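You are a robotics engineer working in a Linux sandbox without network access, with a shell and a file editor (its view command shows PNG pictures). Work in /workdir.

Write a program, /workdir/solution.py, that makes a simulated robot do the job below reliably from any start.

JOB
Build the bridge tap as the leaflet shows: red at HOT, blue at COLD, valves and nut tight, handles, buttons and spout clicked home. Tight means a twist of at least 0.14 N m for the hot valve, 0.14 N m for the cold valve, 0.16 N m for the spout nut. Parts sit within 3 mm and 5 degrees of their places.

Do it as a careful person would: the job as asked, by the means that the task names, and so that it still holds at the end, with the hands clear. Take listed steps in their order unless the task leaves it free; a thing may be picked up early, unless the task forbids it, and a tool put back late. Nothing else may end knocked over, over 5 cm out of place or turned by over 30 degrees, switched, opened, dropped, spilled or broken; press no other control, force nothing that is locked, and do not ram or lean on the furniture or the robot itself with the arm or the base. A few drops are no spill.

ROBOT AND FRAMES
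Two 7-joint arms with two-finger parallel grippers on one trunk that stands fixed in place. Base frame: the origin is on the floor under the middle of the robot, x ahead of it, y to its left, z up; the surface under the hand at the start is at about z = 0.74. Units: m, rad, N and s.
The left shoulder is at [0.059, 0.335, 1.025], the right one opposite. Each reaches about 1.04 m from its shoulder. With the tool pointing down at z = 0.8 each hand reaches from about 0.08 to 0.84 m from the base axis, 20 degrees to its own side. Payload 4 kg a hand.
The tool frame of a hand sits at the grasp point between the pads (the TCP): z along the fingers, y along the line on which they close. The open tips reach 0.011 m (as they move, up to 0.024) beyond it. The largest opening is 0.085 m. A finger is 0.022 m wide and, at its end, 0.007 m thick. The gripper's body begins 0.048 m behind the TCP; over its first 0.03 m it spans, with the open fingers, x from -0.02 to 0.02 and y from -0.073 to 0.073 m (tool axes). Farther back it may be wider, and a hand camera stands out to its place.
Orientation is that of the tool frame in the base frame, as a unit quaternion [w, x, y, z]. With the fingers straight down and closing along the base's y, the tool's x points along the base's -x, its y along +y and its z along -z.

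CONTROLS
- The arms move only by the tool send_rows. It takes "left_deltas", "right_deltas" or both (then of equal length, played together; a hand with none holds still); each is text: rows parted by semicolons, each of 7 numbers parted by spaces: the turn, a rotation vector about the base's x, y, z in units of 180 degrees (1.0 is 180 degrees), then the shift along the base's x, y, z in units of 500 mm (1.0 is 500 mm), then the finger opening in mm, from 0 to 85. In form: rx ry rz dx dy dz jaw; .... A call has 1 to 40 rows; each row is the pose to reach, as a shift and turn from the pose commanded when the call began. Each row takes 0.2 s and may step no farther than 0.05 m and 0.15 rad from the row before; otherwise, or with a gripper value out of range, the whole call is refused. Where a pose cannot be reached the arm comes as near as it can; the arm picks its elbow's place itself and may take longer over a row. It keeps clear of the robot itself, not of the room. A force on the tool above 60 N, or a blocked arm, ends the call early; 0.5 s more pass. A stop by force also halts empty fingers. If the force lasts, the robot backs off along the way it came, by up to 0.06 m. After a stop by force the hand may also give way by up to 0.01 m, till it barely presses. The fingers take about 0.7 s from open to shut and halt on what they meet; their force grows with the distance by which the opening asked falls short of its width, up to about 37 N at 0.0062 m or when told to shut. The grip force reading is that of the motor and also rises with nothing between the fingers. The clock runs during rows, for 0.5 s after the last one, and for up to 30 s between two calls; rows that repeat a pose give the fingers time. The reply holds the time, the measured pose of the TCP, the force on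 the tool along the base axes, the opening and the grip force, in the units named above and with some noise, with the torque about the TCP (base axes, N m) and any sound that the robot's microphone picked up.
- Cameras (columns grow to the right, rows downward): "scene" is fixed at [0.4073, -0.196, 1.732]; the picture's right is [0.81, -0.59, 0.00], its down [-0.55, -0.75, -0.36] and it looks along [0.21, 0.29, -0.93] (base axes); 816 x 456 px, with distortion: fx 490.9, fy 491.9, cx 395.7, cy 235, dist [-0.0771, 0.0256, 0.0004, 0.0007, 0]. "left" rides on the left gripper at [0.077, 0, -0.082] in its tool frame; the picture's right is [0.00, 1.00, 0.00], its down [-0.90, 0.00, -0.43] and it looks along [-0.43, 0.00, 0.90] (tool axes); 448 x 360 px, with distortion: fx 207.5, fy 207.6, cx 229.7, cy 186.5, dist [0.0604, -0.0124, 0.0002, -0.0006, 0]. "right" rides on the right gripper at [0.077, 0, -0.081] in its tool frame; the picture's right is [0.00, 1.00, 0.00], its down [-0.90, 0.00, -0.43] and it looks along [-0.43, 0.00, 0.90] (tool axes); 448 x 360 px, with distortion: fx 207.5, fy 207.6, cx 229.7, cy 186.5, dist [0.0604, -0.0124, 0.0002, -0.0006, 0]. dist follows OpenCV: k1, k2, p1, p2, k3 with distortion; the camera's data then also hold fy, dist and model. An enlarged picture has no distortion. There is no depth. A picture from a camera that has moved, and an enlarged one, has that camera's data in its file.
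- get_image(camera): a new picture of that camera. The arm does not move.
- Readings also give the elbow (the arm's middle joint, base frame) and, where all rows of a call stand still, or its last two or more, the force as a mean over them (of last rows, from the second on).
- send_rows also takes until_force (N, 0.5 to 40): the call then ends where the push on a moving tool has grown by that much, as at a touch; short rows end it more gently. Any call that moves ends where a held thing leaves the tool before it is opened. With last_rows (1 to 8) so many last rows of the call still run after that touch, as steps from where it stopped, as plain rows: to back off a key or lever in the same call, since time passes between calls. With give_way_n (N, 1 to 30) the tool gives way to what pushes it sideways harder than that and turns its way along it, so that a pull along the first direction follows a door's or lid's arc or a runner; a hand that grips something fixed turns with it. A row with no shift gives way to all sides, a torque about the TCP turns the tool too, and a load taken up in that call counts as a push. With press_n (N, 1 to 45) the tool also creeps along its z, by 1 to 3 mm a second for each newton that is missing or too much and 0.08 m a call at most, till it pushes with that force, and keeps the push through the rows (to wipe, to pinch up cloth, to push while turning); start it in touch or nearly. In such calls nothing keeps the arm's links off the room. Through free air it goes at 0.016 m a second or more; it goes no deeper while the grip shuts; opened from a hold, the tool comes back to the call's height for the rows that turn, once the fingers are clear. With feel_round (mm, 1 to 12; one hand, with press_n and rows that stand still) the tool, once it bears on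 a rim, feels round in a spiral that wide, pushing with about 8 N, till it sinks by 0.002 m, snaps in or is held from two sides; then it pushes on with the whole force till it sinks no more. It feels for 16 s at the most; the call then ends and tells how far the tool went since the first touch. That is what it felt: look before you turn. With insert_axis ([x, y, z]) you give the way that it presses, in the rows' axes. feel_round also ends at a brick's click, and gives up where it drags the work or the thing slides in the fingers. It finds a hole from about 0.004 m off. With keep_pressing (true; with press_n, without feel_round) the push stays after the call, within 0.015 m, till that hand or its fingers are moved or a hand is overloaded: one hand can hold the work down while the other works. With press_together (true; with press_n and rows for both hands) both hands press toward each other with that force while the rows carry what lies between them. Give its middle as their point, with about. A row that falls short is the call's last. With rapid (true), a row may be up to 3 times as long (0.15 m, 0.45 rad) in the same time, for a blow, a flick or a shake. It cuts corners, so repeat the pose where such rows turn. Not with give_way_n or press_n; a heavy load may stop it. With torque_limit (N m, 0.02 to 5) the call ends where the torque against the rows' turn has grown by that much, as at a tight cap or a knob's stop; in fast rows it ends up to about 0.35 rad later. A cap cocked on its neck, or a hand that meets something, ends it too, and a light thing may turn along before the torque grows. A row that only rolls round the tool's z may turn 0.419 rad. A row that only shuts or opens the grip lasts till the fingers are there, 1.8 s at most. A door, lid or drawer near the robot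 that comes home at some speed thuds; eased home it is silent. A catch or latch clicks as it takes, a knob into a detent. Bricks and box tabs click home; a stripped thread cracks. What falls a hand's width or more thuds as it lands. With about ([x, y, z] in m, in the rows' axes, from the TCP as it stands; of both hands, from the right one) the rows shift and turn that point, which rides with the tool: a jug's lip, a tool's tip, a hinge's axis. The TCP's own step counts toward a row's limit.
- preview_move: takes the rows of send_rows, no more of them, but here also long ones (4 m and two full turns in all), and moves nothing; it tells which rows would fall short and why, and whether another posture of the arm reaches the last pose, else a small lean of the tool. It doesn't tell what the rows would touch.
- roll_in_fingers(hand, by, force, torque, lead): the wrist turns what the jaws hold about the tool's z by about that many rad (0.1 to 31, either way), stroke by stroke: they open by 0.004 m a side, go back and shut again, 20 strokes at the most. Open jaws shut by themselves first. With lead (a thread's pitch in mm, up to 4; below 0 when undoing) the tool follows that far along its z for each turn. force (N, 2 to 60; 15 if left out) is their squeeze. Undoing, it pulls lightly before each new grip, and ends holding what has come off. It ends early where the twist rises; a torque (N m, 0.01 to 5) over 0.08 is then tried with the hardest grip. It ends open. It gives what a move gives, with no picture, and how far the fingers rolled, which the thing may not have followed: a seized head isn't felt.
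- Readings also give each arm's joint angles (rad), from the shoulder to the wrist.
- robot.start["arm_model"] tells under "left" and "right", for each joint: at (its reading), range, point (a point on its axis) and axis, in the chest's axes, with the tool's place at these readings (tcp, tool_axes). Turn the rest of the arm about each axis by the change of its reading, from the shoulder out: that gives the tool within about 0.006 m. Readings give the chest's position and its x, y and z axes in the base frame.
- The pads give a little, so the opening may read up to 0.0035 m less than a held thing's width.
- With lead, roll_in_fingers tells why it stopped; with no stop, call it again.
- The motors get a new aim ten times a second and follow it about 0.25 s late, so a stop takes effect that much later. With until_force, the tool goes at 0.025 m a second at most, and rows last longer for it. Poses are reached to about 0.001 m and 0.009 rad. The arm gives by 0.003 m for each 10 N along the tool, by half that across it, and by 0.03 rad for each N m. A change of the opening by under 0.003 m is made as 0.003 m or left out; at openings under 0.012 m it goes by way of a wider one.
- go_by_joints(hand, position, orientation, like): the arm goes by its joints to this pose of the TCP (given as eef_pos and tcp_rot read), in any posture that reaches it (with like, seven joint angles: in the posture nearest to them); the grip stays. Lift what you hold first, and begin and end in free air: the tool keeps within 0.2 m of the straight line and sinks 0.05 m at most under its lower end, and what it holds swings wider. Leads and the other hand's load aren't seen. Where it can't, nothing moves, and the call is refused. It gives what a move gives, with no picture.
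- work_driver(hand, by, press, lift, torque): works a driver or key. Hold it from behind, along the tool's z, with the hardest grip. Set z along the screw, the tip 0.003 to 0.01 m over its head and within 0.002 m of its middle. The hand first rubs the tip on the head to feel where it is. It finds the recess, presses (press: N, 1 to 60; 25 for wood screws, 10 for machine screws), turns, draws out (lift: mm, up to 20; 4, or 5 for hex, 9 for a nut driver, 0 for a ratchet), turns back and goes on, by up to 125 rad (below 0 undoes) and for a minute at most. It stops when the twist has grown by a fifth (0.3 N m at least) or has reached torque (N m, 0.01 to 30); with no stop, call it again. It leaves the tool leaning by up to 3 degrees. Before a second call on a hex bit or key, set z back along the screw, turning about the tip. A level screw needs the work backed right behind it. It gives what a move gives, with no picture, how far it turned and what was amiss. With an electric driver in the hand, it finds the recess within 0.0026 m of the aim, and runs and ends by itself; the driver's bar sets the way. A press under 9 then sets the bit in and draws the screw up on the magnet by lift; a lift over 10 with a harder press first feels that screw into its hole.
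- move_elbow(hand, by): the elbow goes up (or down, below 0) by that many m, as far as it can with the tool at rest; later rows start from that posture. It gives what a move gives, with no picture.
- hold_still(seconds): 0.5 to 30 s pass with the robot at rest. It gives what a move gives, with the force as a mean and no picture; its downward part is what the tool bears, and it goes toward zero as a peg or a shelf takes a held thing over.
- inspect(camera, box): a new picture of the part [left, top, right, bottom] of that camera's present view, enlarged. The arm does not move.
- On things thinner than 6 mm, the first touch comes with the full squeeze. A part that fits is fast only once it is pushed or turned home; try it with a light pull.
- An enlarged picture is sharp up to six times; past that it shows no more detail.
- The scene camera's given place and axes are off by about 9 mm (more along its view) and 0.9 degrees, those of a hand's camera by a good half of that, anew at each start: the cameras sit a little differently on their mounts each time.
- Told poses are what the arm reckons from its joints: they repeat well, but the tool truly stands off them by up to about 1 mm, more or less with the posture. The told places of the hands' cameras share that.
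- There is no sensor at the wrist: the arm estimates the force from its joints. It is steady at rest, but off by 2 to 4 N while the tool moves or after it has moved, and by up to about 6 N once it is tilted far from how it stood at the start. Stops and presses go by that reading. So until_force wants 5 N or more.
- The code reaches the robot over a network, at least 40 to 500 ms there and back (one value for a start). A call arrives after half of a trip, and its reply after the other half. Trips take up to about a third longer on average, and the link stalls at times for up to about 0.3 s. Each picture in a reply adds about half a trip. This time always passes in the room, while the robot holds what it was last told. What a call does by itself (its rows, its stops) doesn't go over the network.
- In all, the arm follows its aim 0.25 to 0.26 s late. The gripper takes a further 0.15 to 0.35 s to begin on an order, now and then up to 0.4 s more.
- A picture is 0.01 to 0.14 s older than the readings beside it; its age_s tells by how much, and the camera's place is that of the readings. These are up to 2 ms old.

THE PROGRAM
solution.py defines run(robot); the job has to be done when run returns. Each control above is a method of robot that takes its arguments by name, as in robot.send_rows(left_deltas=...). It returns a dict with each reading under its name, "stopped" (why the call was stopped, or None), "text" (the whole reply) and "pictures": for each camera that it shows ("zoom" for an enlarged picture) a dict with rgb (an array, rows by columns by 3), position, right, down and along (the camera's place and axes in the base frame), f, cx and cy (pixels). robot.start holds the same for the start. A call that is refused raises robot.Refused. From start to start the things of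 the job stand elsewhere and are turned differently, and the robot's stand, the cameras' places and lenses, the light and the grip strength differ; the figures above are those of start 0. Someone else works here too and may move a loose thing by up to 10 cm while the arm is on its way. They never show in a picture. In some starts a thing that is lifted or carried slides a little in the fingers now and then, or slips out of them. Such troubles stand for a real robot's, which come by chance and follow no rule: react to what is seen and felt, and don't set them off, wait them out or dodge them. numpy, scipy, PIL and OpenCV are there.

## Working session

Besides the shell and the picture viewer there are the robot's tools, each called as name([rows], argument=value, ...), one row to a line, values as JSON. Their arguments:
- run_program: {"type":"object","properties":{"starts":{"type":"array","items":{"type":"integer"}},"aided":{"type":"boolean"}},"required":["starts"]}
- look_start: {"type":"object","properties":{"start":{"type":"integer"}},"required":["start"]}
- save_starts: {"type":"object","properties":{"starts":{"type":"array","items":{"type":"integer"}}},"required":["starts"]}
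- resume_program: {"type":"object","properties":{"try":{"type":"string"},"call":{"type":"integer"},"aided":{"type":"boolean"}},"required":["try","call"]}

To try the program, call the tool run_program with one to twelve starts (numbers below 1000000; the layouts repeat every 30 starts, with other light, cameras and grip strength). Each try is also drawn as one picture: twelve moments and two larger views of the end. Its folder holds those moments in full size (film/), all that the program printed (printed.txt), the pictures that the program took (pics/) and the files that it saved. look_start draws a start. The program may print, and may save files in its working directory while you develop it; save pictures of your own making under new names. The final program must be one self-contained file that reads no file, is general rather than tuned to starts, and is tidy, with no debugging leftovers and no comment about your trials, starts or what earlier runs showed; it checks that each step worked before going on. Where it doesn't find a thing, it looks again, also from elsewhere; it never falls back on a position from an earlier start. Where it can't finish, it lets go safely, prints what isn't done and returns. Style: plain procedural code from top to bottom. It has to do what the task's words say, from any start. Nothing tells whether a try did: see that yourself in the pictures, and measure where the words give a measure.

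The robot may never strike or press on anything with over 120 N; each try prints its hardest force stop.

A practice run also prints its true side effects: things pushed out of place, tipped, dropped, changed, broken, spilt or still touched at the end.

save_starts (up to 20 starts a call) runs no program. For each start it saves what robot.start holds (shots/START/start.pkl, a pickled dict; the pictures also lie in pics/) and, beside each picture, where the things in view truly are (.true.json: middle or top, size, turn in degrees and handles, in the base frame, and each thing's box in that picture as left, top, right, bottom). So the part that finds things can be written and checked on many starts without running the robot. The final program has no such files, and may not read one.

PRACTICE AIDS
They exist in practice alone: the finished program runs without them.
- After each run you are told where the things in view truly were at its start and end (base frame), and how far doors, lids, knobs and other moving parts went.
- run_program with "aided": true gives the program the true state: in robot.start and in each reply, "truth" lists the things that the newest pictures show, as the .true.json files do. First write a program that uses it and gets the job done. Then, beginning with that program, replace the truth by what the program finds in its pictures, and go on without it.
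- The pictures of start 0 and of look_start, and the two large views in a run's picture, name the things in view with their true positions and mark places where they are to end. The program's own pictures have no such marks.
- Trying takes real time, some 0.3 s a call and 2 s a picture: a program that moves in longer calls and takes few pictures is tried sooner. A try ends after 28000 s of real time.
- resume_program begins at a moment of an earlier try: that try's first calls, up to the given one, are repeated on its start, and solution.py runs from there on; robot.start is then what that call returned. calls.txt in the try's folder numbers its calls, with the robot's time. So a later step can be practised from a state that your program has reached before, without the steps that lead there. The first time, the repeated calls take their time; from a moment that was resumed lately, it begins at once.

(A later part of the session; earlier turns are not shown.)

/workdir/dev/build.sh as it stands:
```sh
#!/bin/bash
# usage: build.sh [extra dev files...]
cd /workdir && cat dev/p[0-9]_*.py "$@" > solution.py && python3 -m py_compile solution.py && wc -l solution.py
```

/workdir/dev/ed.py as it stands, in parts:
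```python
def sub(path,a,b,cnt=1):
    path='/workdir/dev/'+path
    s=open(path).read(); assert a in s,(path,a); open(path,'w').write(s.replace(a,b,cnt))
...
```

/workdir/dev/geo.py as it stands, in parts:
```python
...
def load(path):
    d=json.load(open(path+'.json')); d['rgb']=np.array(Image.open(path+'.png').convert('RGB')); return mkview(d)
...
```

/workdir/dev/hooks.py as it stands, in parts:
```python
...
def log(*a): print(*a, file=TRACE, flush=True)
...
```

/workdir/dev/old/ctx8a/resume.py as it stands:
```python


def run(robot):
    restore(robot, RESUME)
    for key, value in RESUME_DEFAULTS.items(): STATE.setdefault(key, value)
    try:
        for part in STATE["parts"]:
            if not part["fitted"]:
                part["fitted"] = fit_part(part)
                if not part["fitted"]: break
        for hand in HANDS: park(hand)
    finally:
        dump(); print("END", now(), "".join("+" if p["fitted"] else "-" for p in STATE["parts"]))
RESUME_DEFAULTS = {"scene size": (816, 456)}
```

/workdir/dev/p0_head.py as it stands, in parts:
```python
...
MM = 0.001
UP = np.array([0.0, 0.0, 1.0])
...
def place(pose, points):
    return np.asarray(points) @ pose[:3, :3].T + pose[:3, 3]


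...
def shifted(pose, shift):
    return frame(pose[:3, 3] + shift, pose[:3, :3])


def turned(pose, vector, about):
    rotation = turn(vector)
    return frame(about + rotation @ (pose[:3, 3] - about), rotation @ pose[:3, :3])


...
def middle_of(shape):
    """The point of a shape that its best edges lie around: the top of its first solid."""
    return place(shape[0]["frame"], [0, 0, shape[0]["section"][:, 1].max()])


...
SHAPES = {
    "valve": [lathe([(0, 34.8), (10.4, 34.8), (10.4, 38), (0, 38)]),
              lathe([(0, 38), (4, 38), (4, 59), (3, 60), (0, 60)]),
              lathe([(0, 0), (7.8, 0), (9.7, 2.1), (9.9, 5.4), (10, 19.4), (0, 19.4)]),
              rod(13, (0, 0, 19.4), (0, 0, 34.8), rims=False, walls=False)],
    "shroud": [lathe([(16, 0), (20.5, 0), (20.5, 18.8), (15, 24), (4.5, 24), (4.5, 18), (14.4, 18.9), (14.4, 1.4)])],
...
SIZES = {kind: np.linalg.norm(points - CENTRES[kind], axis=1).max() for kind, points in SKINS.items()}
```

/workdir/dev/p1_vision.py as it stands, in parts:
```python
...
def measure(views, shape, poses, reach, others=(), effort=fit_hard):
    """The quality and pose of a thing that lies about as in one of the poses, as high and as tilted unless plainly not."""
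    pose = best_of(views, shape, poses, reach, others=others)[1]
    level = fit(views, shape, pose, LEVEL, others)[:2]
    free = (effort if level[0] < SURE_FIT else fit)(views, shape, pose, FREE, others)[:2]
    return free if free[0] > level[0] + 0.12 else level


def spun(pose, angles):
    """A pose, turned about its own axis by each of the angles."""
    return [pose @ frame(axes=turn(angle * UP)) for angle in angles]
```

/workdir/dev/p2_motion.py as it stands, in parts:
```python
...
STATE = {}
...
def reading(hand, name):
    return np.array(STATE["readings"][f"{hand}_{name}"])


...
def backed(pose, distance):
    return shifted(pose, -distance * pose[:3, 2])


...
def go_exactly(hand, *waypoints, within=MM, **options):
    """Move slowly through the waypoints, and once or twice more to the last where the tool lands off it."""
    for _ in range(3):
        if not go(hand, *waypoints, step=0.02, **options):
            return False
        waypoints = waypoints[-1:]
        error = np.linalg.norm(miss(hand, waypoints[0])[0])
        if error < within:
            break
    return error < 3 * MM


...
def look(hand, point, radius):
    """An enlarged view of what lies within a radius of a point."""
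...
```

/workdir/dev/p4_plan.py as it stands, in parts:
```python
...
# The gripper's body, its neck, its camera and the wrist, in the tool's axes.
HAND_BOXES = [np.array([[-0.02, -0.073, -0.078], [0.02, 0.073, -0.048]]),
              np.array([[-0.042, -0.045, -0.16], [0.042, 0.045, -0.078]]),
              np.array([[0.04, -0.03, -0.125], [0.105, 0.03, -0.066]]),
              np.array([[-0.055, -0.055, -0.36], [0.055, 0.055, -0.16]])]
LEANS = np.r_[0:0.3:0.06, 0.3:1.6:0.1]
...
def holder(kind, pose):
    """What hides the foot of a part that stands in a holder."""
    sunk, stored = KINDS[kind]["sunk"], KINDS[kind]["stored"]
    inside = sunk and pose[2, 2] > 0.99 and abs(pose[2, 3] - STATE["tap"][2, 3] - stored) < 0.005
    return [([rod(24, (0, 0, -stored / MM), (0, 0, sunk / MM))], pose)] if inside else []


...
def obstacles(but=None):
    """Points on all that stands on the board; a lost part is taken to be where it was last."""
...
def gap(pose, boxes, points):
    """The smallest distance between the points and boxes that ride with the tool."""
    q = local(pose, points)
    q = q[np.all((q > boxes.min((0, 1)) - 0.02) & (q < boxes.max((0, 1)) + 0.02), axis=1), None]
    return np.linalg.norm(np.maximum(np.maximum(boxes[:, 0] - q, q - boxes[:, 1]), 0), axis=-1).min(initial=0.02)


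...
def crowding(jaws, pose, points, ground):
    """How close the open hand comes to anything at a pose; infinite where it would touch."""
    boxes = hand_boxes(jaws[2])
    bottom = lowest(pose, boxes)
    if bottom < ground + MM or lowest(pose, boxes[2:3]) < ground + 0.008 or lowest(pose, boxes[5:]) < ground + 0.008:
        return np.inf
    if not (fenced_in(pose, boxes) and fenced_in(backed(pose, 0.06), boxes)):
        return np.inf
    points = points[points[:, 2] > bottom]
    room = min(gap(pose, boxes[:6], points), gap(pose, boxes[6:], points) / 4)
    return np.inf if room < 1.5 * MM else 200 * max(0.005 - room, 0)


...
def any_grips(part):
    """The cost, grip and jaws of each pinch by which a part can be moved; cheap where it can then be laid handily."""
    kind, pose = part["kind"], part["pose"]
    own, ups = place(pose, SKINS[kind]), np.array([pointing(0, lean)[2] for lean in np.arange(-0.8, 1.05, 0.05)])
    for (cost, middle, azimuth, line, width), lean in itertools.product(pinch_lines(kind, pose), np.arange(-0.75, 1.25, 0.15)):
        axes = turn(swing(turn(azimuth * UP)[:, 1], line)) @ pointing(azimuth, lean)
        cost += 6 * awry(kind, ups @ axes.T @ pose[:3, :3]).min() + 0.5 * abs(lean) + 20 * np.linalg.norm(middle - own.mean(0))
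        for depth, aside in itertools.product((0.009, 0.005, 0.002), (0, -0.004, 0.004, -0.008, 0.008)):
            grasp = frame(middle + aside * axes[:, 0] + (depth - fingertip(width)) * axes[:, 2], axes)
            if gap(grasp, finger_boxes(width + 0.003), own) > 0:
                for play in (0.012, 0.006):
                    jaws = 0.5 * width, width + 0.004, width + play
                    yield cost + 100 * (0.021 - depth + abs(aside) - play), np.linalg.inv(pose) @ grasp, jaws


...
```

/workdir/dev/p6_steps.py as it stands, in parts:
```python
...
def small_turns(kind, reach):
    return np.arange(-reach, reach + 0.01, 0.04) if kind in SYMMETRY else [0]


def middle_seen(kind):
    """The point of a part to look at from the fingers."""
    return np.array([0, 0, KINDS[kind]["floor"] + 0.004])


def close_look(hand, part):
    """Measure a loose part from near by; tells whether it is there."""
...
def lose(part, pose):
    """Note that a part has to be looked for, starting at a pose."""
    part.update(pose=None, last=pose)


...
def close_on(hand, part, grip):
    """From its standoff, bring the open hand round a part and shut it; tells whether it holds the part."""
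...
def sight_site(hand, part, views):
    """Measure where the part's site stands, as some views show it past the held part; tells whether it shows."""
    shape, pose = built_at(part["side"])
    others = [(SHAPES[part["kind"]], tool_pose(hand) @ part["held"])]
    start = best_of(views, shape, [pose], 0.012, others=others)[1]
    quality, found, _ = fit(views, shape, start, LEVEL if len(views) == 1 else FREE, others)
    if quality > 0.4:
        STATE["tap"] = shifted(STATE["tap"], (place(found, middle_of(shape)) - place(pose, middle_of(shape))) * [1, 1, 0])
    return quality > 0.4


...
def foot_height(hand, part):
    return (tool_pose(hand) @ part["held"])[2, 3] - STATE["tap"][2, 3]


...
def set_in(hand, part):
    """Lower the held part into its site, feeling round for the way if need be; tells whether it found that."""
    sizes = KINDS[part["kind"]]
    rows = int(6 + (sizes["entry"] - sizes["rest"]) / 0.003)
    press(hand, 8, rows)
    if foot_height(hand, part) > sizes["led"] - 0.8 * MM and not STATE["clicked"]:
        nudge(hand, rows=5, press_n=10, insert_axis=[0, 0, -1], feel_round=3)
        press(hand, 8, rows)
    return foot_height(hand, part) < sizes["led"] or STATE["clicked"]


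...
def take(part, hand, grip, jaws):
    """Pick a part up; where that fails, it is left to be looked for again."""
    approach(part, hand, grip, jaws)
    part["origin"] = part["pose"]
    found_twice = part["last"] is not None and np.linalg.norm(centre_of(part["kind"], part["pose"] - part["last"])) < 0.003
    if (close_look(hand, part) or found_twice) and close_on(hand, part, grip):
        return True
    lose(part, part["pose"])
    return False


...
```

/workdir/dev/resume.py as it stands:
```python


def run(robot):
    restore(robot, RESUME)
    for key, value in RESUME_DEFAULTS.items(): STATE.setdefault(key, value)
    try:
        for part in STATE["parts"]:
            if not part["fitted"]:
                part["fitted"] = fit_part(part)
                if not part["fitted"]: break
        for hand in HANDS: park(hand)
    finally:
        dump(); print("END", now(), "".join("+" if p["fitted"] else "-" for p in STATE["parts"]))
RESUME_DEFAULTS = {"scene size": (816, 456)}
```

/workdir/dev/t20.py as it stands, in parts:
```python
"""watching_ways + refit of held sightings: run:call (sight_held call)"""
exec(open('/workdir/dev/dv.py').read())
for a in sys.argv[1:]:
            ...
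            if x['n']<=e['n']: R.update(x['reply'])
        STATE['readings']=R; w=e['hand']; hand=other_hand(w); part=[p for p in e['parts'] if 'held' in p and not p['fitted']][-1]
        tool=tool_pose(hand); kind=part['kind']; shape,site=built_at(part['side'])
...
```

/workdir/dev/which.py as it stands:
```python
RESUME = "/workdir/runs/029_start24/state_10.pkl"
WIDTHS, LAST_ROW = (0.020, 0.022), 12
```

```bash
cd /workdir; cat dev/ed.py; python3 - <<'E'
import sys; sys.path.insert(0,'/workdir/dev')
from ed import *
sub('p6_steps.py','''    kind, pose = part["kind"], part["pose"]
    view = look(hand, place(pose, middle_seen(kind)), max(0.045, 0.9 * SIZES[kind]))
    quality, pose = measure([view], SHAPES[kind], spun(pose, small_turns(kind, 0.16)), 0.015, holder(kind, pose))
''','''    kind, pose = part["kind"], part["pose"]
    middle = place(pose, middle_seen(kind))
    view = look(hand, middle, max(0.045, 0.9 * SIZES[kind]))
    poses = [turned(pose, angle * UP, middle) for angle in small_turns(kind, 0.16)]
    quality, pose = measure([view], SHAPES[kind], poses, 0.015, holder(kind, pose))
''')
sub('p6_steps.py','''    if quality > 0.4:
        STATE["tap"] = shifted(STATE["tap"], (place(found, middle_of(shape)) - place(pose, middle_of(shape))) * [1, 1, 0])
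    return quality > 0.4
''','''    shift = place(found - pose, middle_of(shape)) * [1, 1, 0]
    # A body that has been moved far may have turned too, and has to be found anew.
    if quality < 0.4 or np.linalg.norm(shift) > 0.007:
        return False
    STATE["tap"] = shifted(STATE["tap"], shift)
    return True
''')
sub('p6_steps.py','''    return foot_height(hand, part) < sizes["led"] or STATE["clicked"]''','''    return sizes["seat"] - 0.008 < foot_height(hand, part) < sizes["led"] or STATE["clicked"]''')
sub('p6_steps.py','''    if (close_look(hand, part) or found_twice) and close_on(hand, part, grip):
        return True
    lose(part, part["pose"])
''','''    if close_look(hand, part) or found_twice:
        if gap(part["pose"] @ grip, HAND_BOXES, obstacles(part)) < 0.002:
            return False
        if close_on(hand, part, grip):
            return True
    lose(part, part["pose"])
''')
sub('p6_steps.py','''    """Pick a part up; where that fails, it is left to be looked for again."""''','''    """Pick a part up, unless a close look leaves no room for that grip; a part that is missed counts as lost."""''')
sub('p4_plan.py','''HAND_BOXES = [np.array([[-0.02, -0.073, -0.078], [0.02, 0.073, -0.048]]),
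              np.array([[-0.042, -0.045, -0.16], [0.042, 0.045, -0.078]]),
              np.array([[0.04, -0.03, -0.125], [0.105, 0.03, -0.066]]),
              np.array([[-0.055, -0.055, -0.36], [0.055, 0.055, -0.16]])]''','''HAND_BOXES = np.array([[[-0.02, -0.073, -0.078], [0.02, 0.073, -0.048]],
                       [[-0.042, -0.045, -0.16], [0.042, 0.045, -0.078]],
                       [[0.04, -0.03, -0.125], [0.105, 0.03, -0.066]],
                       [[-0.055, -0.055, -0.36], [0.055, 0.055, -0.16]]])''')
sub('p4_plan.py','''    room = min(gap(pose, boxes[:6], points), gap(pose, boxes[6:], points) / 4)
''','''    room = min(gap(pose, boxes[:6], points), gap(pose, HAND_BOXES, points) / 4,
               gap(backed(pose, 0.045), HAND_BOXES, points) / 3)
''')
sub('p2_motion.py','''        if error < within:
            break
''','''        blocked = error > 3 * MM and np.linalg.norm(reading(hand, "force")) > 8
        if error < within or blocked:
            break
''')
E
sed -i "s/STATE\['readings'\]=R;/STATE['readings']=R; STATE.setdefault('wood',[]); STATE.setdefault('board',np.zeros((2,2))); [x.setdefault('screens',[]) for x in es];/" dev/t20.py
python3 dev/t20.py 022_start35:438,445 2>&1 | tail -5
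python3 - <<'E'
# first-landing errors and forces of go_exactly in natural runs
exec(open('/workdir/dev/dv.py').read())
E=[]
for f in glob.glob('/workdir/runs/02[489]_*/log.pkl'):
    L=pickle.load(open(f,'rb'))['log']
    for e in L:
        if 'go_exactly' in e['tag']:
            h=[k for k in e['arguments'] if k.endswith('deltas')][0].split('_')[0]
            E.append((np.linalg.norm(np.array(e['reply'][h+'_eef_pos'])-e['aims'][h][:3,3]),np.linalg.norm(e['reply'][h+'_force']),f[14:26],e['n'],e['tag'][-5]))
A=np.array([e[:2] for e in E]); print(len(A),np.percentile(A[:,0],[50,90,99,100]),np.percentile(A[:,1],[50,90,99,100]))
print([e for e in E if e[0]>0.003 or e[1]>8])
E
```

```text
def sub(path,a,b,cnt=1):
    path='/workdir/dev/'+path
    s=open(path).read(); assert a in s,(path,a); open(path,'w').write(s.replace(a,b,cnt))
def between(path,a,b,new):
    path='/workdir/dev/'+path
    s=open(path).read(); i=s.index(a); j=len(s) if b is None else s.index(b,i); open(path,'w').write(s[:i]+new+s[j:])
    t=time.time(); ok=sight_held(hand,part,views); p=tool@part['held']; fit_hard=_fh
                      ~~~~~~~~~~^^^^^^^^^^^^^^^^^
  File "<string>", line 124, in sight_held
  File "<string>", line 13, in holding
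KeyError: 'jaws'
1299 [0.0051 0.0532 0.0552 0.0626] [1.5937 2.8309 4.5013 5.7974]
[(np.float64(0.05433415487681048), np.float64(1.4142135623730951), '024_start112', 71, 'take'), (np.float64(0.005719905052964464), np.float64(0.58309518948453), '024_start112', 79, 'bring'), (np.float64(0.05483840644670906), np.float64(0.9), '024_start112', 87, 'screw_home'), (np.float64(0.053032964724513396), np.float64(1.489966442575134), '024_start112', 117, 'take'), (np.float64(0.005739201884036823), np.float64(1.835755975068582), '024_start112', 125, 'bring'), (np.float64(0.05433716650338741), np.float64(2.328089345364563), '024_start112', 137, 'screw_home'), (np.float64(0.03853697543274056), np.float64(0.9899494936611666), '024_start112', 169, 'take'), (np.float64(0.005271813261358971), np.float64(0.36055512754639896), '024_start112', 177, 'bring'), (np.float64(0.0382883525927685), np.float64(1.6792855623746665), '024_start112', 192, 'take'), (np.float64(0.005038838572333473), np.float64(1.1874342087037917), '024_start112', 200, 'bring'), (np.float64(0.025279381928029972), np.float64(1.118033988749895), '024_start112', 214, 'take'), (np.float64(0.005262233291717345), np.float64(1.568438714135812), '024_start112', 222, 'bring'), (np.float64(0.031337206888759045), np.float64(2.0223748416156684), '024_start112', 238, 'take'), (np.float64(0.005078948875944483), np.float64(1.4177446878757827), '024_start112', 246, 'bring'), (np.float64(0.03173324550406823), np.float64(2.5514701644346145), '024_start112', 254, 'screw_home'), (np.float64(0.026834049028835707), np.float64(2.004993765576342), '024_start112', 278, 'take'), (np.float64(0.005506273268936397), np.float64(0.9165151389911681), '024_start112', 286, 'bring'), (np.float64(0.020013509287188817), np.float64(2.5258661880630178), '024_start112',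 296, 'make_fast'), (np.float64(0.02664696463782964), np.float64(2.5377155080899043), '024_start112', 310, 'take'), (np.float64(0.005777255858561432), np.float64(0.7874007874011811), '024_start112', 318, 'bring'), (np.float64(0.01959249343893703), np.float64(0.7), '024_start112', 329, 'make_fast'), (np.float64(0.02634191672775715), np.float64(1.4), '024_start112', 344, 'take'), (np.float64(0.0054109456401497035), np.float64(1.3490737563232043), '024_start112', 352, 'bring'), (np.float64(0.019100976349996454), np.float64(2.455605831561735), '024_start112', 362, 'make_fast'), (np.float64(0.025922097041063956), np.float64(2.662705391138869), '024_start112', 375, 'take'), (np.float64(0.0047798398958902345), np.float64(1.8814887722226779), '024_start112', 383, 'bring'), (np.float64(0.019932703309346347), np.float64(0.714142842854285), '024_start112', 391, 'make_fast'), (np.float64(0.05476000125286453), np.float64(4.8999999999999995), '024_start112', 405, 'take'), (np.float64(0.053616090363832435), np.float64(3.539774004085572), '024_start112', 415, 'bring'), (np.float64(0.053944804405167614), np.float64(1.746424919657298), '028_start134', 70, 'take'), (np.float64(0.004857900114900033), np.float64(1.4866068747318506), '028_start134', 78, 'bring'), (np.float64(0.05436908319239796), np.float64(1.944222209522358), '028_start134', 86, 'screw_home'), (np.float64(0.05321873053076704), np.float64(1.1789826122551597), '028_start134', 116, 'take'), (np.float64(0.005304339117285914), np.float64(1.284523257866513), '028_start134', 124, 'bring'), (np.float64(0.05443733242519368), np.float64(2.222611077089287), '028_start134', 133, 'screw_home'), (np.float64(0.038087469831718214), np.float64(1.7492855684535902), '028_start134', 163, 'take'), (np.float64(0.005359663763607951), np.float64(2.1283796653792764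), '028_start134', 171, 'bring'), (np.float64(0.036917248364387104), np.float64(1.4212670403551897), '028_start134', 185, 'take'), (np.float64(0.004906750038725092), np.float64(1.104536101718726), '028_start134', 193, 'bring'), (np.float64(0.024513648301919395), np.float64(1.6309506430300091), '028_start134', 207, 'take'), (np.float64(0.0050070960042267925), np.float64(1.5811388300841898), '028_start134', 215, 'bring'), (np.float64(0.031898735344827255), np.float64(3.5369478367654787), '028_start134', 228, 'take'), (np.float64(0.005323589694512666), np.float64(1.6401219466856727), '028_start134', 237, 'bring'), (np.float64(0.03157354680023244), np.float64(2.709243436828813), '028_start134', 245, 'screw_home'), (np.float64(0.026604341777037688), np.float64(2.0639767440550294), '028_start134', 269, 'take'), (np.float64(0.025778621716638566), np.float64(1.5394804318340654), '028_start134', 287, 'set_square'), (np.float64(0.020042758960628217), np.float64(3.6249137920783716), '028_start134', 295, 'make_fast'), (np.float64(0.026599479078234855), np.float64(3.2388269481403293), '028_start134', 308, 'take'), (np.float64(0.005438489195320457), np.float64(1.489966442575134), '028_start134', 316, 'bring'), (np.float64(0.02018852623483875), np.float64(1.574801574802362), '028_start134', 328, 'make_fast'), (np.float64(0.025763422021619155), np.float64(1.02469507659596), '028_start134', 341, 'take'), (np.float64(0.004838698295376443), np.float64(1.1357816691600546), '028_start134', 349, 'bring'), (np.float64(0.025941668517361894), np.float64(0.7211102550927979), '028_start134', 366, 'take'), (np.float64(0.005505645548588257), np.float64(0.7810249675906654), '028_start134', 374, 'bring'), (np.float64(0.054128463082907204), np.float64(4.780167361086848), '028_start134', 391, 'take'), (np.float64(0.05515538531952285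), np.float64(2.0024984394500787), '028_start134', 400, 'bring'), (np.float64(0.05376333916248149), np.float64(2.3937418407171647), '024_start109', 70, 'take'), (np.float64(0.005302076401059368), np.float64(1.345362404707371), '024_start109', 78, 'bring'), (np.float64(0.05449552376514393), np.float64(2.493992782667985), '024_start109', 86, 'screw_home'), (np.float64(0.05315951369244466), np.float64(1.91049731745428), '024_start109', 108, 'take'), (np.float64(0.0049148711554675515), np.float64(1.8248287590894658), '024_start109', 116, 'bring'), (np.float64(0.054425487612148764), np.float64(2.670205984563738), '024_start109', 126, 'screw_home'), (np.float64(0.039004218088522793), np.float64(2.545584412271571), '024_start109', 156, 'take'), (np.float64(0.004808055656192181), np.float64(1.8547236990991407), '024_start109', 164, 'bring'), (np.float64(0.03736565883781087), np.float64(0.33166247903553997), '024_start109', 181, 'take'), (np.float64(0.004296642665448616), np.float64(1.3379088160259653), '024_start109', 189, 'bring'), (np.float64(0.02567337677876605), np.float64(2.1118712081942874), '024_start109', 205, 'take'), (np.float64(0.005516513182786567), np.float64(1.905255888325765), '024_start109', 213, 'bring'), (np.float64(0.03158467910693507), np.float64(1.3964240043768943), '024_start109', 226, 'take'), (np.float64(0.004957840391217392), np.float64(0.48989794855663565), '024_start109', 234, 'bring'), (np.float64(0.03195827556689973), np.float64(1.9621416870348585), '024_start109', 242, 'screw_home'), (np.float64(0.025809574267274076), np.float64(1.8), '024_start109', 266, 'take'), (np.float64(0.0047504547421017935), np.float64(1.4035668847618201), '024_start109', 274, 'bring'), (np.float64(0.020160753132896357), np.float64(1.2884098726725126), '024_start109', 283, 'make_fast'),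 (np.float64(0.026515674546618878), np.float64(0.8062257748298549), '024_start109', 296, 'take'), (np.float64(0.005410293895725786), np.float64(1.2449899597988734), '024_start109', 304, 'bring'), (np.float64(0.019760135061239845), np.float64(0.7810249675906654), '024_start109', 315, 'make_fast'), (np.float64(0.026190428254661918), np.float64(0.806225774829855), '024_start109', 330, 'take'), (np.float64(0.005850931522957938), np.float64(1.7492855684535902), '024_start109', 338, 'bring'), (np.float64(0.02066611189639208), np.float64(2.0024984394500787), '024_start109', 348, 'make_fast'), (np.float64(0.02569780927288339), np.float64(1.1704699910719625), '024_start109', 361, 'take'), (np.float64(0.0047141876138088335), np.float64(0.812403840463596), '024_start109', 369, 'bring'), (np.float64(0.019897364096158193), np.float64(1.319090595827292), '024_start109', 377, 'make_fast'), (np.float64(0.053453033760523044), np.float64(1.2247448713915892), '024_start109', 390, 'take'), (np.float64(0.05458285967143561), np.float64(1.449137674618944), '024_start109', 399, 'bring'), (np.float64(0.05407222349401874), np.float64(0.7348469228349533), '028_start137', 70, 'take'), (np.float64(0.0052649364727018885), np.float64(2.3345235059857505), '028_start137', 78, 'bring'), (np.float64(0.054403256563446425), np.float64(2.3727621035409348), '028_start137', 86, 'screw_home'), (np.float64(0.052647201622351564), np.float64(1.51657508881031), '028_start137', 116, 'take'), (np.float64(0.0050418669358905125), np.float64(1.9467922333931784), '028_start137', 126, 'bring'), (np.float64(0.05406393629381896), np.float64(1.4560219778561034), '028_start137', 135, 'screw_home'), (np.float64(0.03785172424434373), np.float64(2.090454496036687), '028_start137', 165, 'take'), (np.float64(0.005045780052564399),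 np.float64(1.8027756377319946), '028_start137', 173, 'bring'), (np.float64(0.03757680300561629), np.float64(2.0149441679609885), '028_start137', 187, 'take'), (np.float64(0.005047051436226183), np.float64(1.4352700094407325), '028_start137', 195, 'bring'), (np.float64(0.025577292922261585), np.float64(1.881488772222678), '028_start137', 210, 'take'), (np.float64(0.004899924069141197), np.float64(2.179449471770337), '028_start137', 218, 'bring'), (np.float64(0.03098766837101416), np.float64(1.118033988749895), '028_start137', 233, 'take'), (np.float64(0.004890478738026389), np.float64(0.714142842854285), '028_start137', 241, 'bring'), (np.float64(0.032030379360116705), np.float64(2.1748563170931545), '028_start137', 249, 'screw_home'), (np.float64(0.02684062433812157), np.float64(1.3190905958272918), '028_start137', 273, 'take'), (np.float64(0.005231653413941615), np.float64(1.2806248474865698), '028_start137', 281, 'bring'), (np.float64(0.026162584660335463), np.float64(0.9055385138137417), '028_start137', 289, 'set_square'), (np.float64(0.02630632931221229), np.float64(1.2083045973594573), '028_start137', 297, 'set_square'), (np.float64(0.01995013485526462), np.float64(1.6401219466856727), '028_start137', 305, 'make_fast'), (np.float64(0.027078011063676966), np.float64(1.4696938456699067), '028_start137', 320, 'take'), (np.float64(0.005113331153845541), np.float64(1.9519221295943134), '028_start137', 328, 'bring'), (np.float64(0.02659836818575066), np.float64(1.7832554500127007), '028_start137', 338, 'set_square'), (np.float64(0.026101973768220103), np.float64(2.071231517720798), '028_start137', 346, 'set_square'), (np.float64(0.02014698410468457), np.float64(1.019803902718557), '028_start137', 354, 'make_fast'), (np.float64(0.026405373950641745), np.float64(2.1610182784974308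), '028_start137', 369, 'take'), (np.float64(0.004789889575284738), np.float64(3.082207001484488), '028_start137', 377, 'bring'), (np.float64(0.025993015188134513), np.float64(1.9899748742132397), '028_start137', 391, 'take'), (np.float64(0.004940618835221154), np.float64(2.4186773244895647), '028_start137', 399, 'bring'), (np.float64(0.053380975810312044), np.float64(3.3778691508109073), '028_start137', 414, 'take'), (np.float64(0.05428399272721462), np.float64(3.7027017163147233), '028_start137', 423, 'bring'), (np.float64(0.05391235574129501), np.float64(2.6683328128252666), '028_start126', 70, 'take'), (np.float64(0.00456666250693125), np.float64(1.02469507659596), '028_start126', 78, 'bring'), (np.float64(0.05487867150836003), np.float64(1.1357816691600546), '028_start126', 86, 'screw_home'), (np.float64(0.053241104449309774), np.float64(2.0976176963403033), '028_start126', 104, 'take'), (np.float64(0.004503855999764221), np.float64(2.1), '028_start126', 112, 'bring'), (np.float64(0.05356992997272286), np.float64(2.6627053911388696), '028_start126', 121, 'screw_home'), (np.float64(0.03880246591323798), np.float64(2.4020824298928627), '028_start126', 151, 'take'), (np.float64(0.0051140795852858386), np.float64(1.4866068747318506), '028_start126', 159, 'bring'), (np.float64(0.03808393708709425), np.float64(1.104536101718726), '028_start126', 173, 'take'), (np.float64(0.005709585277734692), np.float64(0.7071067811865475), '028_start126', 181, 'bring'), (np.float64(0.025228458833239906), np.float64(2.3430749027719964), '028_start126', 196, 'take'), (np.float64(0.00529789908271395), np.float64(2.9966648127543394), '028_start126', 204, 'bring'), (np.float64(0.03120579890677709), np.float64(3.0248966924508345), '028_start126', 217, 'take'), (np.float64(0.00489175457683109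), np.float64(1.449137674618944), '028_start126', 225, 'bring'), (np.float64(0.031725962387233596), np.float64(2.379075450674064), '028_start126', 234, 'screw_home'), (np.float64(0.026335905730122986), np.float64(2.215851980616034), '028_start126', 258, 'take'), (np.float64(0.004403466220733098), np.float64(2.7037011669191546), '028_start126', 266, 'bring'), (np.float64(0.026152625460911207), np.float64(2.3000000000000003), '028_start126', 275, 'set_square'), (np.float64(0.02652300963738703), np.float64(3.4058772731852804), '028_start126', 283, 'set_square'), (np.float64(0.01991083291002954), np.float64(2.202271554554524), '028_start126', 291, 'make_fast'), (np.float64(0.02613132576839825), np.float64(2.3853720883753127), '028_start126', 305, 'take'), (np.float64(0.005237434594634664), np.float64(1.6340134638368191), '028_start126', 313, 'bring'), (np.float64(0.026384770108341376), np.float64(3.3105890714493698), '028_start126', 323, 'set_square'), (np.float64(0.019654135116015953), np.float64(2.29128784747792), '028_start126', 331, 'make_fast'), (np.float64(0.025521643933137647), np.float64(1.5), '028_start126', 345, 'take'), (np.float64(0.005151251092685235), np.float64(0.818535277187245), '028_start126', 353, 'bring'), (np.float64(0.026842698632693084), np.float64(3.1511902513177463), '028_start126', 369, 'take'), (np.float64(0.005114656239933853), np.float64(1.6583123951777), '028_start126', 378, 'bring'), (np.float64(0.055176134272208015), np.float64(1.7916472867168918), '028_start126', 391, 'take'), (np.float64(0.05215972971152688), np.float64(3.0903074280724887), '028_start126', 400, 'bring'), (np.float64(0.05418849023310384), np.float64(1.9949937343260002), '028_start131', 71, 'take'), (np.float64(0.005290525349678058), np.float64(2.76767050061960< truncated 47189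 characters >0.027194132339956247), np.float64(2.692582403567252), '024_start113', 363, 'take'), (np.float64(0.0054247244183790585), np.float64(4.170131892398608), '024_start113', 371, 'bring'), (np.float64(0.02006873544735306), np.float64(0.8485281374238571), '024_start113', 380, 'make_fast'), (np.float64(0.026205388052074004), np.float64(1.4247806848775009), '024_start113', 395, 'take'), (np.float64(0.004757041181281261), np.float64(2.2561028345356955), '024_start113', 403, 'bring'), (np.float64(0.019865472064479483), np.float64(3.0033314835362415), '024_start113', 412, 'make_fast'), (np.float64(0.025392588612702376), np.float64(1.2884098726725126), '024_start113', 424, 'take'), (np.float64(0.0038627390560678275), np.float64(2.046948949045872), '024_start113', 433, 'bring'), (np.float64(0.019541042174978287), np.float64(0.8660254037844386), '024_start113', 442, 'make_fast'), (np.float64(0.05393351111419459), np.float64(1.2884098726725126), '024_start113', 455, 'take'), (np.float64(0.05225055049284996), np.float64(3.0298514815086235), '024_start113', 464, 'bring'), (np.float64(0.053850780452273844), np.float64(1.3453624047073711), '028_start128', 70, 'take'), (np.float64(0.005688724483729228), np.float64(1.319090595827292), '028_start128', 78, 'bring'), (np.float64(0.053791395048335085), np.float64(1.2767145334803705), '028_start128', 86, 'screw_home'), (np.float64(0.05279196769025469), np.float64(1.02469507659596), '028_start128', 116, 'take'), (np.float64(0.005512451044640657), np.float64(1.1532562594670794), '028_start128', 124, 'bring'), (np.float64(0.05352652573714174), np.float64(1.8867962264113207), '028_start128', 134, 'screw_home'), (np.float64(0.03898507200769719), np.float64(1.3379088160259651), '028_start128', 165, 'take'), (np.float64(0.0054330402659741655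), np.float64(1.8708286933869707), '028_start128', 173, 'bring'), (np.float64(0.038345145768458405), np.float64(0.4123105625617661), '028_start128', 188, 'take'), (np.float64(0.004988615281540481), np.float64(1.7916472867168918), '028_start128', 196, 'bring'), (np.float64(0.025644055473512645), np.float64(0.7549834435270749), '028_start128', 209, 'take'), (np.float64(0.005175535317114204), np.float64(1.8138357147217055), '028_start128', 217, 'bring'), (np.float64(0.031176335214559616), np.float64(2.9832867780352594), '028_start128', 231, 'take'), (np.float64(0.004759328581809031), np.float64(2.8337254630609507), '028_start128', 239, 'bring'), (np.float64(0.03193166698993923), np.float64(2.6570660511172846), '028_start128', 247, 'screw_home'), (np.float64(0.027282798016259394), np.float64(2.142428528562855), '028_start128', 271, 'take'), (np.float64(0.004662171231036067), np.float64(3.117691453623979), '028_start128', 280, 'bring'), (np.float64(0.020528377081670615), np.float64(2.9427877939124323), '028_start128', 288, 'make_fast'), (np.float64(0.026987519782031746), np.float64(3.6331804249169903), '028_start128', 301, 'take'), (np.float64(0.004508809002524947), np.float64(2.692582403567252), '028_start128', 309, 'bring'), (np.float64(0.019421116636778757), np.float64(1.452583904633395), '028_start128', 318, 'make_fast'), (np.float64(0.026371212198572018), np.float64(1.8867962264113207), '028_start128', 331, 'take'), (np.float64(0.004484848209399191), np.float64(1.004987562112089), '028_start128', 339, 'bring'), (np.float64(0.026607912423656614), np.float64(1.711724276862369), '028_start128', 355, 'take'), (np.float64(0.00491498118656357), np.float64(2.3), '028_start128', 363, 'bring'), (np.float64(0.053538673805596806), np.float64(1.6031219541881399), '028_start128', 379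, 'take'), (np.float64(0.05179706412858066), np.float64(3.9331920878594273), '028_start128', 388, 'bring'), (np.float64(0.054097659416014465), np.float64(0.9797958971132713), '024_start106', 71, 'take'), (np.float64(0.005144850995272366), np.float64(0.37416573867739417), '024_start106', 79, 'bring'), (np.float64(0.054310233474059375), np.float64(2.368543856465402), '024_start106', 87, 'screw_home'), (np.float64(0.05287584145660233), np.float64(1.7233687939614086), '024_start106', 117, 'take'), (np.float64(0.05318722371503246), np.float64(0.43588989435406733), '024_start106', 143, 'take'), (np.float64(0.00576943656535104), np.float64(2.4919871588754225), '024_start106', 151, 'bring'), (np.float64(0.05321973238030821), np.float64(1.9261360284258222), '024_start106', 160, 'screw_home'), (np.float64(0.039145996041371804), np.float64(1.8466185312619388), '024_start106', 176, 'take'), (np.float64(0.005219167166771236), np.float64(0.7071067811865476), '024_start106', 184, 'bring'), (np.float64(0.038350683906136614), np.float64(1.1832159566199232), '024_start106', 208, 'take'), (np.float64(0.005394909212269224), np.float64(0.6164414002968976), '024_start106', 216, 'bring'), (np.float64(0.025363607991457152), np.float64(0.3741657386773941), '024_start106', 229, 'take'), (np.float64(0.004977085146158207), np.float64(1.077032961426901), '024_start106', 237, 'bring'), (np.float64(0.031318600818754774), np.float64(1.2083045973594573), '024_start106', 250, 'take'), (np.float64(0.03222439263563642), np.float64(0.8602325267042626), '024_start106', 270, 'take'), (np.float64(0.005630264291562367), np.float64(0.8602325267042626), '024_start106', 279, 'bring'), (np.float64(0.03115055383900502), np.float64(1.630950643030009), '024_start106', 287, 'screw_home'), (np.float64(0.02586194453905162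), np.float64(0.6082762530298219), '024_start106', 311, 'take'), (np.float64(0.004589714328305069), np.float64(1.8384776310850235), '024_start106', 319, 'bring'), (np.float64(0.02072122400767211), np.float64(2.613426869074396), '024_start106', 330, 'make_fast'), (np.float64(0.026945485382919354), np.float64(1.6792855623746665), '024_start106', 344, 'take'), (np.float64(0.004830962903244142), np.float64(2.3216373532487795), '024_start106', 352, 'bring'), (np.float64(0.025697169495443272), np.float64(1.0677078252031311), '024_start106', 361, 'set_square'), (np.float64(0.02034506933591873), np.float64(0.5196152422706632), '024_start106', 369, 'make_fast'), (np.float64(0.025593635460959534), np.float64(0.9433981132056604), '024_start106', 383, 'take'), (np.float64(0.005790724571954981), np.float64(0.9273618495495705), '024_start106', 392, 'bring'), (np.float64(0.019834282150961318), np.float64(1.6155494421403511), '024_start106', 402, 'make_fast'), (np.float64(0.02632617537005505), np.float64(0.7071067811865476), '024_start106', 415, 'take'), (np.float64(0.005362453123395565), np.float64(0.6082762530298219), '024_start106', 423, 'bring'), (np.float64(0.019412387934283147), np.float64(0.33166247903553997), '024_start106', 431, 'make_fast'), (np.float64(0.054565655404946845), np.float64(2.5199206336708304), '024_start106', 445, 'take'), (np.float64(0.05586193942996246), np.float64(5.655086206239477), '024_start106', 454, 'bring'), (np.float64(0.05395809779653372), np.float64(1.783255450012701), '028_start133', 71, 'take'), (np.float64(0.00541661992816471), np.float64(1.40356688476182), '028_start133', 79, 'bring'), (np.float64(0.053416544917505845), np.float64(1.02469507659596), '028_start133', 87, 'screw_home'), (np.float64(0.05334412716977452), np.float64(1.4560219778561037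), '028_start133', 117, 'take'), (np.float64(0.005086530243919041), np.float64(1.5066519173319364), '028_start133', 125, 'bring'), (np.float64(0.05392400464488036), np.float64(1.1090536506409419), '028_start133', 138, 'screw_home'), (np.float64(0.03751475157366308), np.float64(2.16794833886788), '028_start133', 170, 'take'), (np.float64(0.005284913711915666), np.float64(1.1090536506409416), '028_start133', 178, 'bring'), (np.float64(0.03766911389197489), np.float64(1.4730919862656235), '028_start133', 192, 'take'), (np.float64(0.005049779100280262), np.float64(0.6708203932499369), '028_start133', 200, 'bring'), (np.float64(0.02574313653343707), np.float64(1.9416487838947598), '028_start133', 214, 'take'), (np.float64(0.00548405901433204), np.float64(1.5684387141358123), '028_start133', 222, 'bring'), (np.float64(0.03187190806325807), np.float64(1.268857754044952), '028_start133', 235, 'take'), (np.float64(0.004783586685851332), np.float64(1.1224972160321824), '028_start133', 243, 'bring'), (np.float64(0.031909476580972713), np.float64(0.8602325267042626), '028_start133', 251, 'screw_home'), (np.float64(0.026327314606033336), np.float64(0.9433981132056605), '028_start133', 276, 'take'), (np.float64(0.005313550272231558), np.float64(1.6155494421403511), '028_start133', 284, 'bring'), (np.float64(0.0204815279898995), np.float64(0.5), '028_start133', 292, 'make_fast'), (np.float64(0.02642734435436355), np.float64(1.849324200890693), '028_start133', 308, 'take'), (np.float64(0.005100350450168599), np.float64(2.537715508089904), '028_start133', 316, 'bring'), (np.float64(0.018576691023004962), np.float64(1.4764823060233399), '028_start133', 325, 'make_fast'), (np.float64(0.02581638156272426), np.float64(1.2449899597988732), '028_start133', 340, 'take'), (np.float64(0.005020742050310878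), np.float64(1.3038404810405297), '028_start133', 348, 'bring'), (np.float64(0.02617585445018405), np.float64(1.2569805089976536), '028_start133', 364, 'take'), (np.float64(0.0052495802499265025), np.float64(1.3), '028_start133', 372, 'bring'), (np.float64(0.055652964499715026), np.float64(3.0133038346638727), '028_start133', 388, 'take'), (np.float64(0.05653895779376479), np.float64(4.0853396431631), '028_start133', 398, 'bring'), (np.float64(0.054153455159074194), np.float64(3.1559467676119), '024_start107', 70, 'take'), (np.float64(0.005300354294501786), np.float64(3.2031234756093934), '024_start107', 78, 'bring'), (np.float64(0.054315618875668784), np.float64(2.8809720581775866), '024_start107', 86, 'screw_home'), (np.float64(0.053513829988144274), np.float64(3.106444913401814), '024_start107', 116, 'take'), (np.float64(0.005295876222160704), np.float64(2.7586228448267445), '024_start107', 125, 'bring'), (np.float64(0.054329242111335295), np.float64(1.3638181696985856), '024_start107', 135, 'screw_home'), (np.float64(0.038877234442547454), np.float64(2.6419689627245813), '024_start107', 162, 'take'), (np.float64(0.005197999391766487), np.float64(2.567099530598687), '024_start107', 170, 'bring'), (np.float64(0.03884378710751399), np.float64(2.12602916254693), '024_start107', 185, 'take'), (np.float64(0.004697979378276797), np.float64(4.5661800227323495), '024_start107', 193, 'bring'), (np.float64(0.025884388882501105), np.float64(4.1388404173149755), '024_start107', 209, 'take'), (np.float64(0.005463108308610908), np.float64(4.03236903073119), '024_start107', 217, 'bring'), (np.float64(0.031159993366831645), np.float64(1.0677078252031311), '024_start107', 231, 'take'), (np.float64(0.005395463239943048), np.float64(2.5079872407968904), '024_start107', 239, 'bring'), (np.float64(0.03161791342751577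), np.float64(2.3727621035409343), '024_start107', 247, 'screw_home'), (np.float64(0.027029217142170266), np.float64(1.5297058540778354), '024_start107', 271, 'take'), (np.float64(0.004127703788340704), np.float64(2.971531591620725), '024_start107', 279, 'bring'), (np.float64(0.019714550520869865), np.float64(1.5264337522473748), '024_start107', 290, 'make_fast'), (np.float64(0.027234940653969152), np.float64(2.0445048300260873), '024_start107', 303, 'take'), (np.float64(0.005531267552968241), np.float64(2.0322401432901573), '024_start107', 311, 'bring'), (np.float64(0.025653342037760443), np.float64(3.4014702703389896), '024_start107', 321, 'set_square'), (np.float64(0.020016318453915796), np.float64(4.464302857109943), '024_start107', 329, 'make_fast'), (np.float64(0.026100994314806843), np.float64(5.405552700695831), '024_start107', 343, 'take'), (np.float64(0.0044816431660085875), np.float64(4.750789408087881), '024_start107', 351, 'bring'), (np.float64(0.019701277346305418), np.float64(1.019803902718557), '024_start107', 360, 'make_fast'), (np.float64(0.026383495955742037), np.float64(3.7), '024_start107', 374, 'take'), (np.float64(0.005573937288567721), np.float64(2.4617067250182343), '024_start107', 382, 'bring'), (np.float64(0.01985672824072161), np.float64(2.2561028345356955), '024_start107', 391, 'make_fast'), (np.float64(0.056268072567332794), np.float64(2.4269322199023193), '024_start107', 404, 'take'), (np.float64(0.053418914505836274), np.float64(3.5227829907617076), '024_start107', 413, 'bring'), (np.float64(0.053887682998719356), np.float64(1.8708286933869707), '028_start127', 70, 'take'), (np.float64(0.012121694226554828), np.float64(1.7117242768623688), '028_start127', 83, 'bring'), (np.float64(0.053805290655427586), np.float64(1.3190905958272918), '028_start127',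 91, 'screw_home'), (np.float64(0.053579813226263394), np.float64(1.7204650534085255), '028_start127', 121, 'take'), (np.float64(0.005806116682172017), np.float64(1.606237840420901), '028_start127', 129, 'bring'), (np.float64(0.05361194827289629), np.float64(1.772004514666935), '028_start127', 139, 'screw_home'), (np.float64(0.03916263606390064), np.float64(1.4177446878757824), '028_start127', 169, 'take'), (np.float64(0.005749567331888335), np.float64(1.449137674618944), '028_start127', 177, 'bring'), (np.float64(0.03853465516795405), np.float64(1.307669683062202), '028_start127', 191, 'take'), (np.float64(0.005279386292476226), np.float64(1.8708286933869709), '028_start127', 199, 'bring'), (np.float64(0.025692308820264947), np.float64(0.9695359714832659), '028_start127', 212, 'take'), (np.float64(0.0059714635919199096), np.float64(0.9899494936611666), '028_start127', 220, 'bring'), (np.float64(0.031143540091383877), np.float64(2.0639767440550294), '028_start127', 234, 'take'), (np.float64(0.005113481146649347), np.float64(2.7676705006196096), '028_start127', 242, 'bring'), (np.float64(0.03167247385816025), np.float64(3.518522417151836), '028_start127', 252, 'screw_home'), (np.float64(0.026009922215073318), np.float64(2.090454496036687), '028_start127', 276, 'take'), (np.float64(0.005380405115634533), np.float64(1.9519221295943134), '028_start127', 284, 'bring'), (np.float64(0.020348357047433718), np.float64(1.40356688476182), '028_start127', 292, 'make_fast'), (np.float64(0.026582066993518214), np.float64(1.9052558883257649), '028_start127', 307, 'take'), (np.float64(0.004364812668305745), np.float64(2.596150997149434), '028_start127', 315, 'bring'), (np.float64(0.01968409808570262), np.float64(0.6708203932499369), '028_start127', 326, 'make_fast'), (np.float64(0.026131787252349947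), np.float64(1.5811388300841898), '028_start127', 340, 'take'), (np.float64(0.005372177474333981), np.float64(0.9433981132056604), '028_start127', 348, 'bring'), (np.float64(0.026625029419594), np.float64(1.51657508881031), '028_start127', 364, 'take'), (np.float64(0.005287599717858723), np.float64(1.51657508881031), '028_start127', 372, 'bring'), (np.float64(0.05523130102173057), np.float64(2.4698178070456938), '028_start127', 388, 'take'), (np.float64(0.05288922703832057), np.float64(5.797413216254299), '028_start127', 397, 'bring')]
```

```bash
cd /workdir; cat > dev/slide2.py <<'E'


# ================================================================ DEV ONLY: the spout is held higher than the program thinks
_close_on = close_on
def close_on(hand, part, grip):
    if part.get("slid"): return _close_on(hand, part, grip)
    part["slid"] = True
    rng = np.random.default_rng(); rise, tip = rng.uniform(0.015, 0.034), rng.uniform(-0.25, 0.25)
    high = turned(shifted(grip, rise * UP), tip * grip[:3, 1], np.array([0, 0, 0.048 + rise]))
    print("SLID by %.3f tip %.2f" % (rise, tip))
    ok = _close_on(hand, part, high)
    part["held"] = np.linalg.inv(grip)
    return ok
E
dev/build.sh dev/hooks.py dev/slide2.py dev/resume.py dev/which.py
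```

```text
1960 solution.py
```

resume_program(try="029_start24", call=371, aided=true)

```text
start 24: the program ran to its end; ended at 726 s after 29 calls; force stops 0; side effects: none; picture: runs/033_start24/film.png
truly, at the start (base frame, m): valve shroud middle [0.595, 0.27, 0.763], turned -90.0 degrees; valve shroud middle [0.675, 0.27, 0.763], turned -90.0 degrees; bearing ring middle [0.755, 0.27, 0.755], turned -90.0 degrees; hot valve middle [0.66, 0.18, 0.783], turned -90.0 degrees; hot handle middle [0.595, -0.28, 0.764], turned -90.0 degrees; hot button middle [0.765, 0.18, 0.775], turned -90.0 degrees; cold valve middle [0.595, 0.18, 0.783], turned -90.0 degrees; cold handle middle [0.695, -0.28, 0.764], turned -70.0 degrees; cold button middle [0.715, 0.18, 0.775], turned -90.0 degrees; spout nut middle [0.57, -0.185, 0.759], turned -90.0 degrees; swivel spout middle [0.82, -0.073, 0.828], turned 180.0 degrees; tap body middle [0.665, 0.0, 0.792], turned -90.0 degrees; tap board middle [0.685, 0.0, 0.761], turned -90.0 degrees
truly, at the end (base frame, m): valve shroud middle [0.666, -0.076, 0.825], turned -121.0 degrees; valve shroud middle [0.665, 0.075, 0.825], turned -120.0 degrees; bearing ring middle [0.665, 0.0, 0.821], turned -120.0 degrees; hot handle middle [0.666, 0.075, 0.852], turned -90.0 degrees; hot button middle [0.666, 0.075, 0.867], turned -105.0 degrees; cold handle middle [0.665, -0.075, 0.852], turned -90.0 degrees; cold button middle [0.665, -0.075, 0.867], turned -135.0 degrees; spout nut middle [0.666, 0.0, 0.833], turned -74.0 degrees; swivel spout middle [0.611, 0.001, 0.889], turned -91.0 degrees
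SLID by 0.033 tip -0.16
END #400 726s +++++++++++
```

resume_program(try="029_start24", call=371, aided=true)

```text
start 24: the program ran to its end; ended at 727 s after 29 calls; force stops 0; side effects: none; picture: runs/034_start24/film.png
truly, at the start (base frame, m): valve shroud middle [0.595, 0.27, 0.763], turned -90.0 degrees; valve shroud middle [0.675, 0.27, 0.763], turned -90.0 degrees; bearing ring middle [0.755, 0.27, 0.755], turned -90.0 degrees; hot valve middle [0.66, 0.18, 0.783], turned -90.0 degrees; hot handle middle [0.595, -0.28, 0.764], turned -90.0 degrees; hot button middle [0.765, 0.18, 0.775], turned -90.0 degrees; cold valve middle [0.595, 0.18, 0.783], turned -90.0 degrees; cold handle middle [0.695, -0.28, 0.764], turned -70.0 degrees; cold button middle [0.715, 0.18, 0.775], turned -90.0 degrees; spout nut middle [0.57, -0.185, 0.759], turned -90.0 degrees; swivel spout middle [0.82, -0.073, 0.828], turned 180.0 degrees; tap body middle [0.665, 0.0, 0.792], turned -90.0 degrees; tap board middle [0.685, 0.0, 0.761], turned -90.0 degrees
truly, at the end (base frame, m): valve shroud middle [0.666, -0.076, 0.825], turned -121.0 degrees; valve shroud middle [0.665, 0.075, 0.825], turned -120.0 degrees; bearing ring middle [0.665, 0.0, 0.821], turned -120.0 degrees; hot handle middle [0.666, 0.075, 0.852], turned -90.0 degrees; hot button middle [0.666, 0.075, 0.867], turned -105.0 degrees; cold handle middle [0.666, -0.075, 0.852], turned -90.0 degrees; cold button middle [0.666, -0.075, 0.867], turned -135.0 degrees; spout nut middle [0.666, 0.0, 0.833], turned -74.0 degrees; swivel spout middle [0.611, 0.0, 0.889], turned -90.0 degrees
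SLID by 0.029 tip -0.10
END #400 727s +++++++++++
```

resume_program(try="029_start24", call=371, aided=true)

```text
start 24: the program ran to its end; ended at 726 s after 29 calls; force stops 0; side effects: none; picture: runs/035_start24/film.png
truly, at the start (base frame, m): valve shroud middle [0.595, 0.27, 0.763], turned -90.0 degrees; valve shroud middle [0.675, 0.27, 0.763], turned -90.0 degrees; bearing ring middle [0.755, 0.27, 0.755], turned -90.0 degrees; hot valve middle [0.66, 0.18, 0.783], turned -90.0 degrees; hot handle middle [0.595, -0.28, 0.764], turned -90.0 degrees; hot button middle [0.765, 0.18, 0.775], turned -90.0 degrees; cold valve middle [0.595, 0.18, 0.783], turned -90.0 degrees; cold handle middle [0.695, -0.28, 0.764], turned -70.0 degrees; cold button middle [0.715, 0.18, 0.775], turned -90.0 degrees; spout nut middle [0.57, -0.185, 0.759], turned -90.0 degrees; swivel spout middle [0.82, -0.073, 0.828], turned 180.0 degrees; tap body middle [0.665, 0.0, 0.792], turned -90.0 degrees; tap board middle [0.685, 0.0, 0.761], turned -90.0 degrees
truly, at the end (base frame, m): valve shroud middle [0.666, -0.076, 0.825], turned -120.0 degrees; valve shroud middle [0.665, 0.075, 0.825], turned -120.0 degrees; bearing ring middle [0.665, 0.0, 0.821], turned -120.0 degrees; hot handle middle [0.666, 0.075, 0.852], turned -90.0 degrees; hot button middle [0.666, 0.075, 0.867], turned -105.0 degrees; cold handle middle [0.666, -0.075, 0.852], turned -90.0 degrees; cold button middle [0.666, -0.075, 0.867], turned -135.0 degrees; spout nut middle [0.666, 0.0, 0.833], turned -74.0 degrees; swivel spout middle [0.611, 0.0, 0.889], turned -90.0 degrees
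SLID by 0.020 tip -0.21
END #400 726s +++++++++++
```

```bash
cd /workdir; sed -i 's/WIDTHS, LAST_ROW = .*/WIDTHS, LAST_ROW = (0.020, 0.022), 15/' dev/which.py; dev/build.sh dev/hooks.py dev/slide.py dev/resume.py dev/which.py
```

```text
1969 solution.py
```

resume_program(try="029_start24", call=371, aided=true)

```text
start 24: the program ran to its end; ended at 831 s after 69 calls; force stops 0; side effects: none; picture: runs/036_start24/film.png
truly, at the start (base frame, m): valve shroud middle [0.595, 0.27, 0.763], turned -90.0 degrees; valve shroud middle [0.675, 0.27, 0.763], turned -90.0 degrees; bearing ring middle [0.755, 0.27, 0.755], turned -90.0 degrees; hot valve middle [0.66, 0.18, 0.783], turned -90.0 degrees; hot handle middle [0.595, -0.28, 0.764], turned -90.0 degrees; hot button middle [0.765, 0.18, 0.775], turned -90.0 degrees; cold valve middle [0.595, 0.18, 0.783], turned -90.0 degrees; cold handle middle [0.695, -0.28, 0.764], turned -70.0 degrees; cold button middle [0.715, 0.18, 0.775], turned -90.0 degrees; spout nut middle [0.57, -0.185, 0.759], turned -90.0 degrees; swivel spout middle [0.82, -0.073, 0.828], turned 180.0 degrees; tap body middle [0.665, 0.0, 0.792], turned -90.0 degrees; tap board middle [0.685, 0.0, 0.761], turned -90.0 degrees
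truly, at the end (base frame, m): valve shroud middle [0.666, -0.076, 0.825], turned -120.0 degrees; valve shroud middle [0.665, 0.075, 0.825], turned -120.0 degrees; bearing ring middle [0.665, 0.0, 0.821], turned -120.0 degrees; hot handle middle [0.666, 0.075, 0.852], turned -90.0 degrees; hot button middle [0.666, 0.075, 0.867], turned -105.0 degrees; cold handle middle [0.666, -0.075, 0.852], turned -90.0 degrees; cold button middle [0.666, -0.075, 0.867], turned -135.0 degrees; spout nut middle [0.666, 0.0, 0.833], turned -74.0 degrees; swivel spout middle [0.611, 0.0, 0.889], turned -90.0 degrees
DROP row 13 width 0.0218 now 0.0
END #440 830s +++++++++++
```

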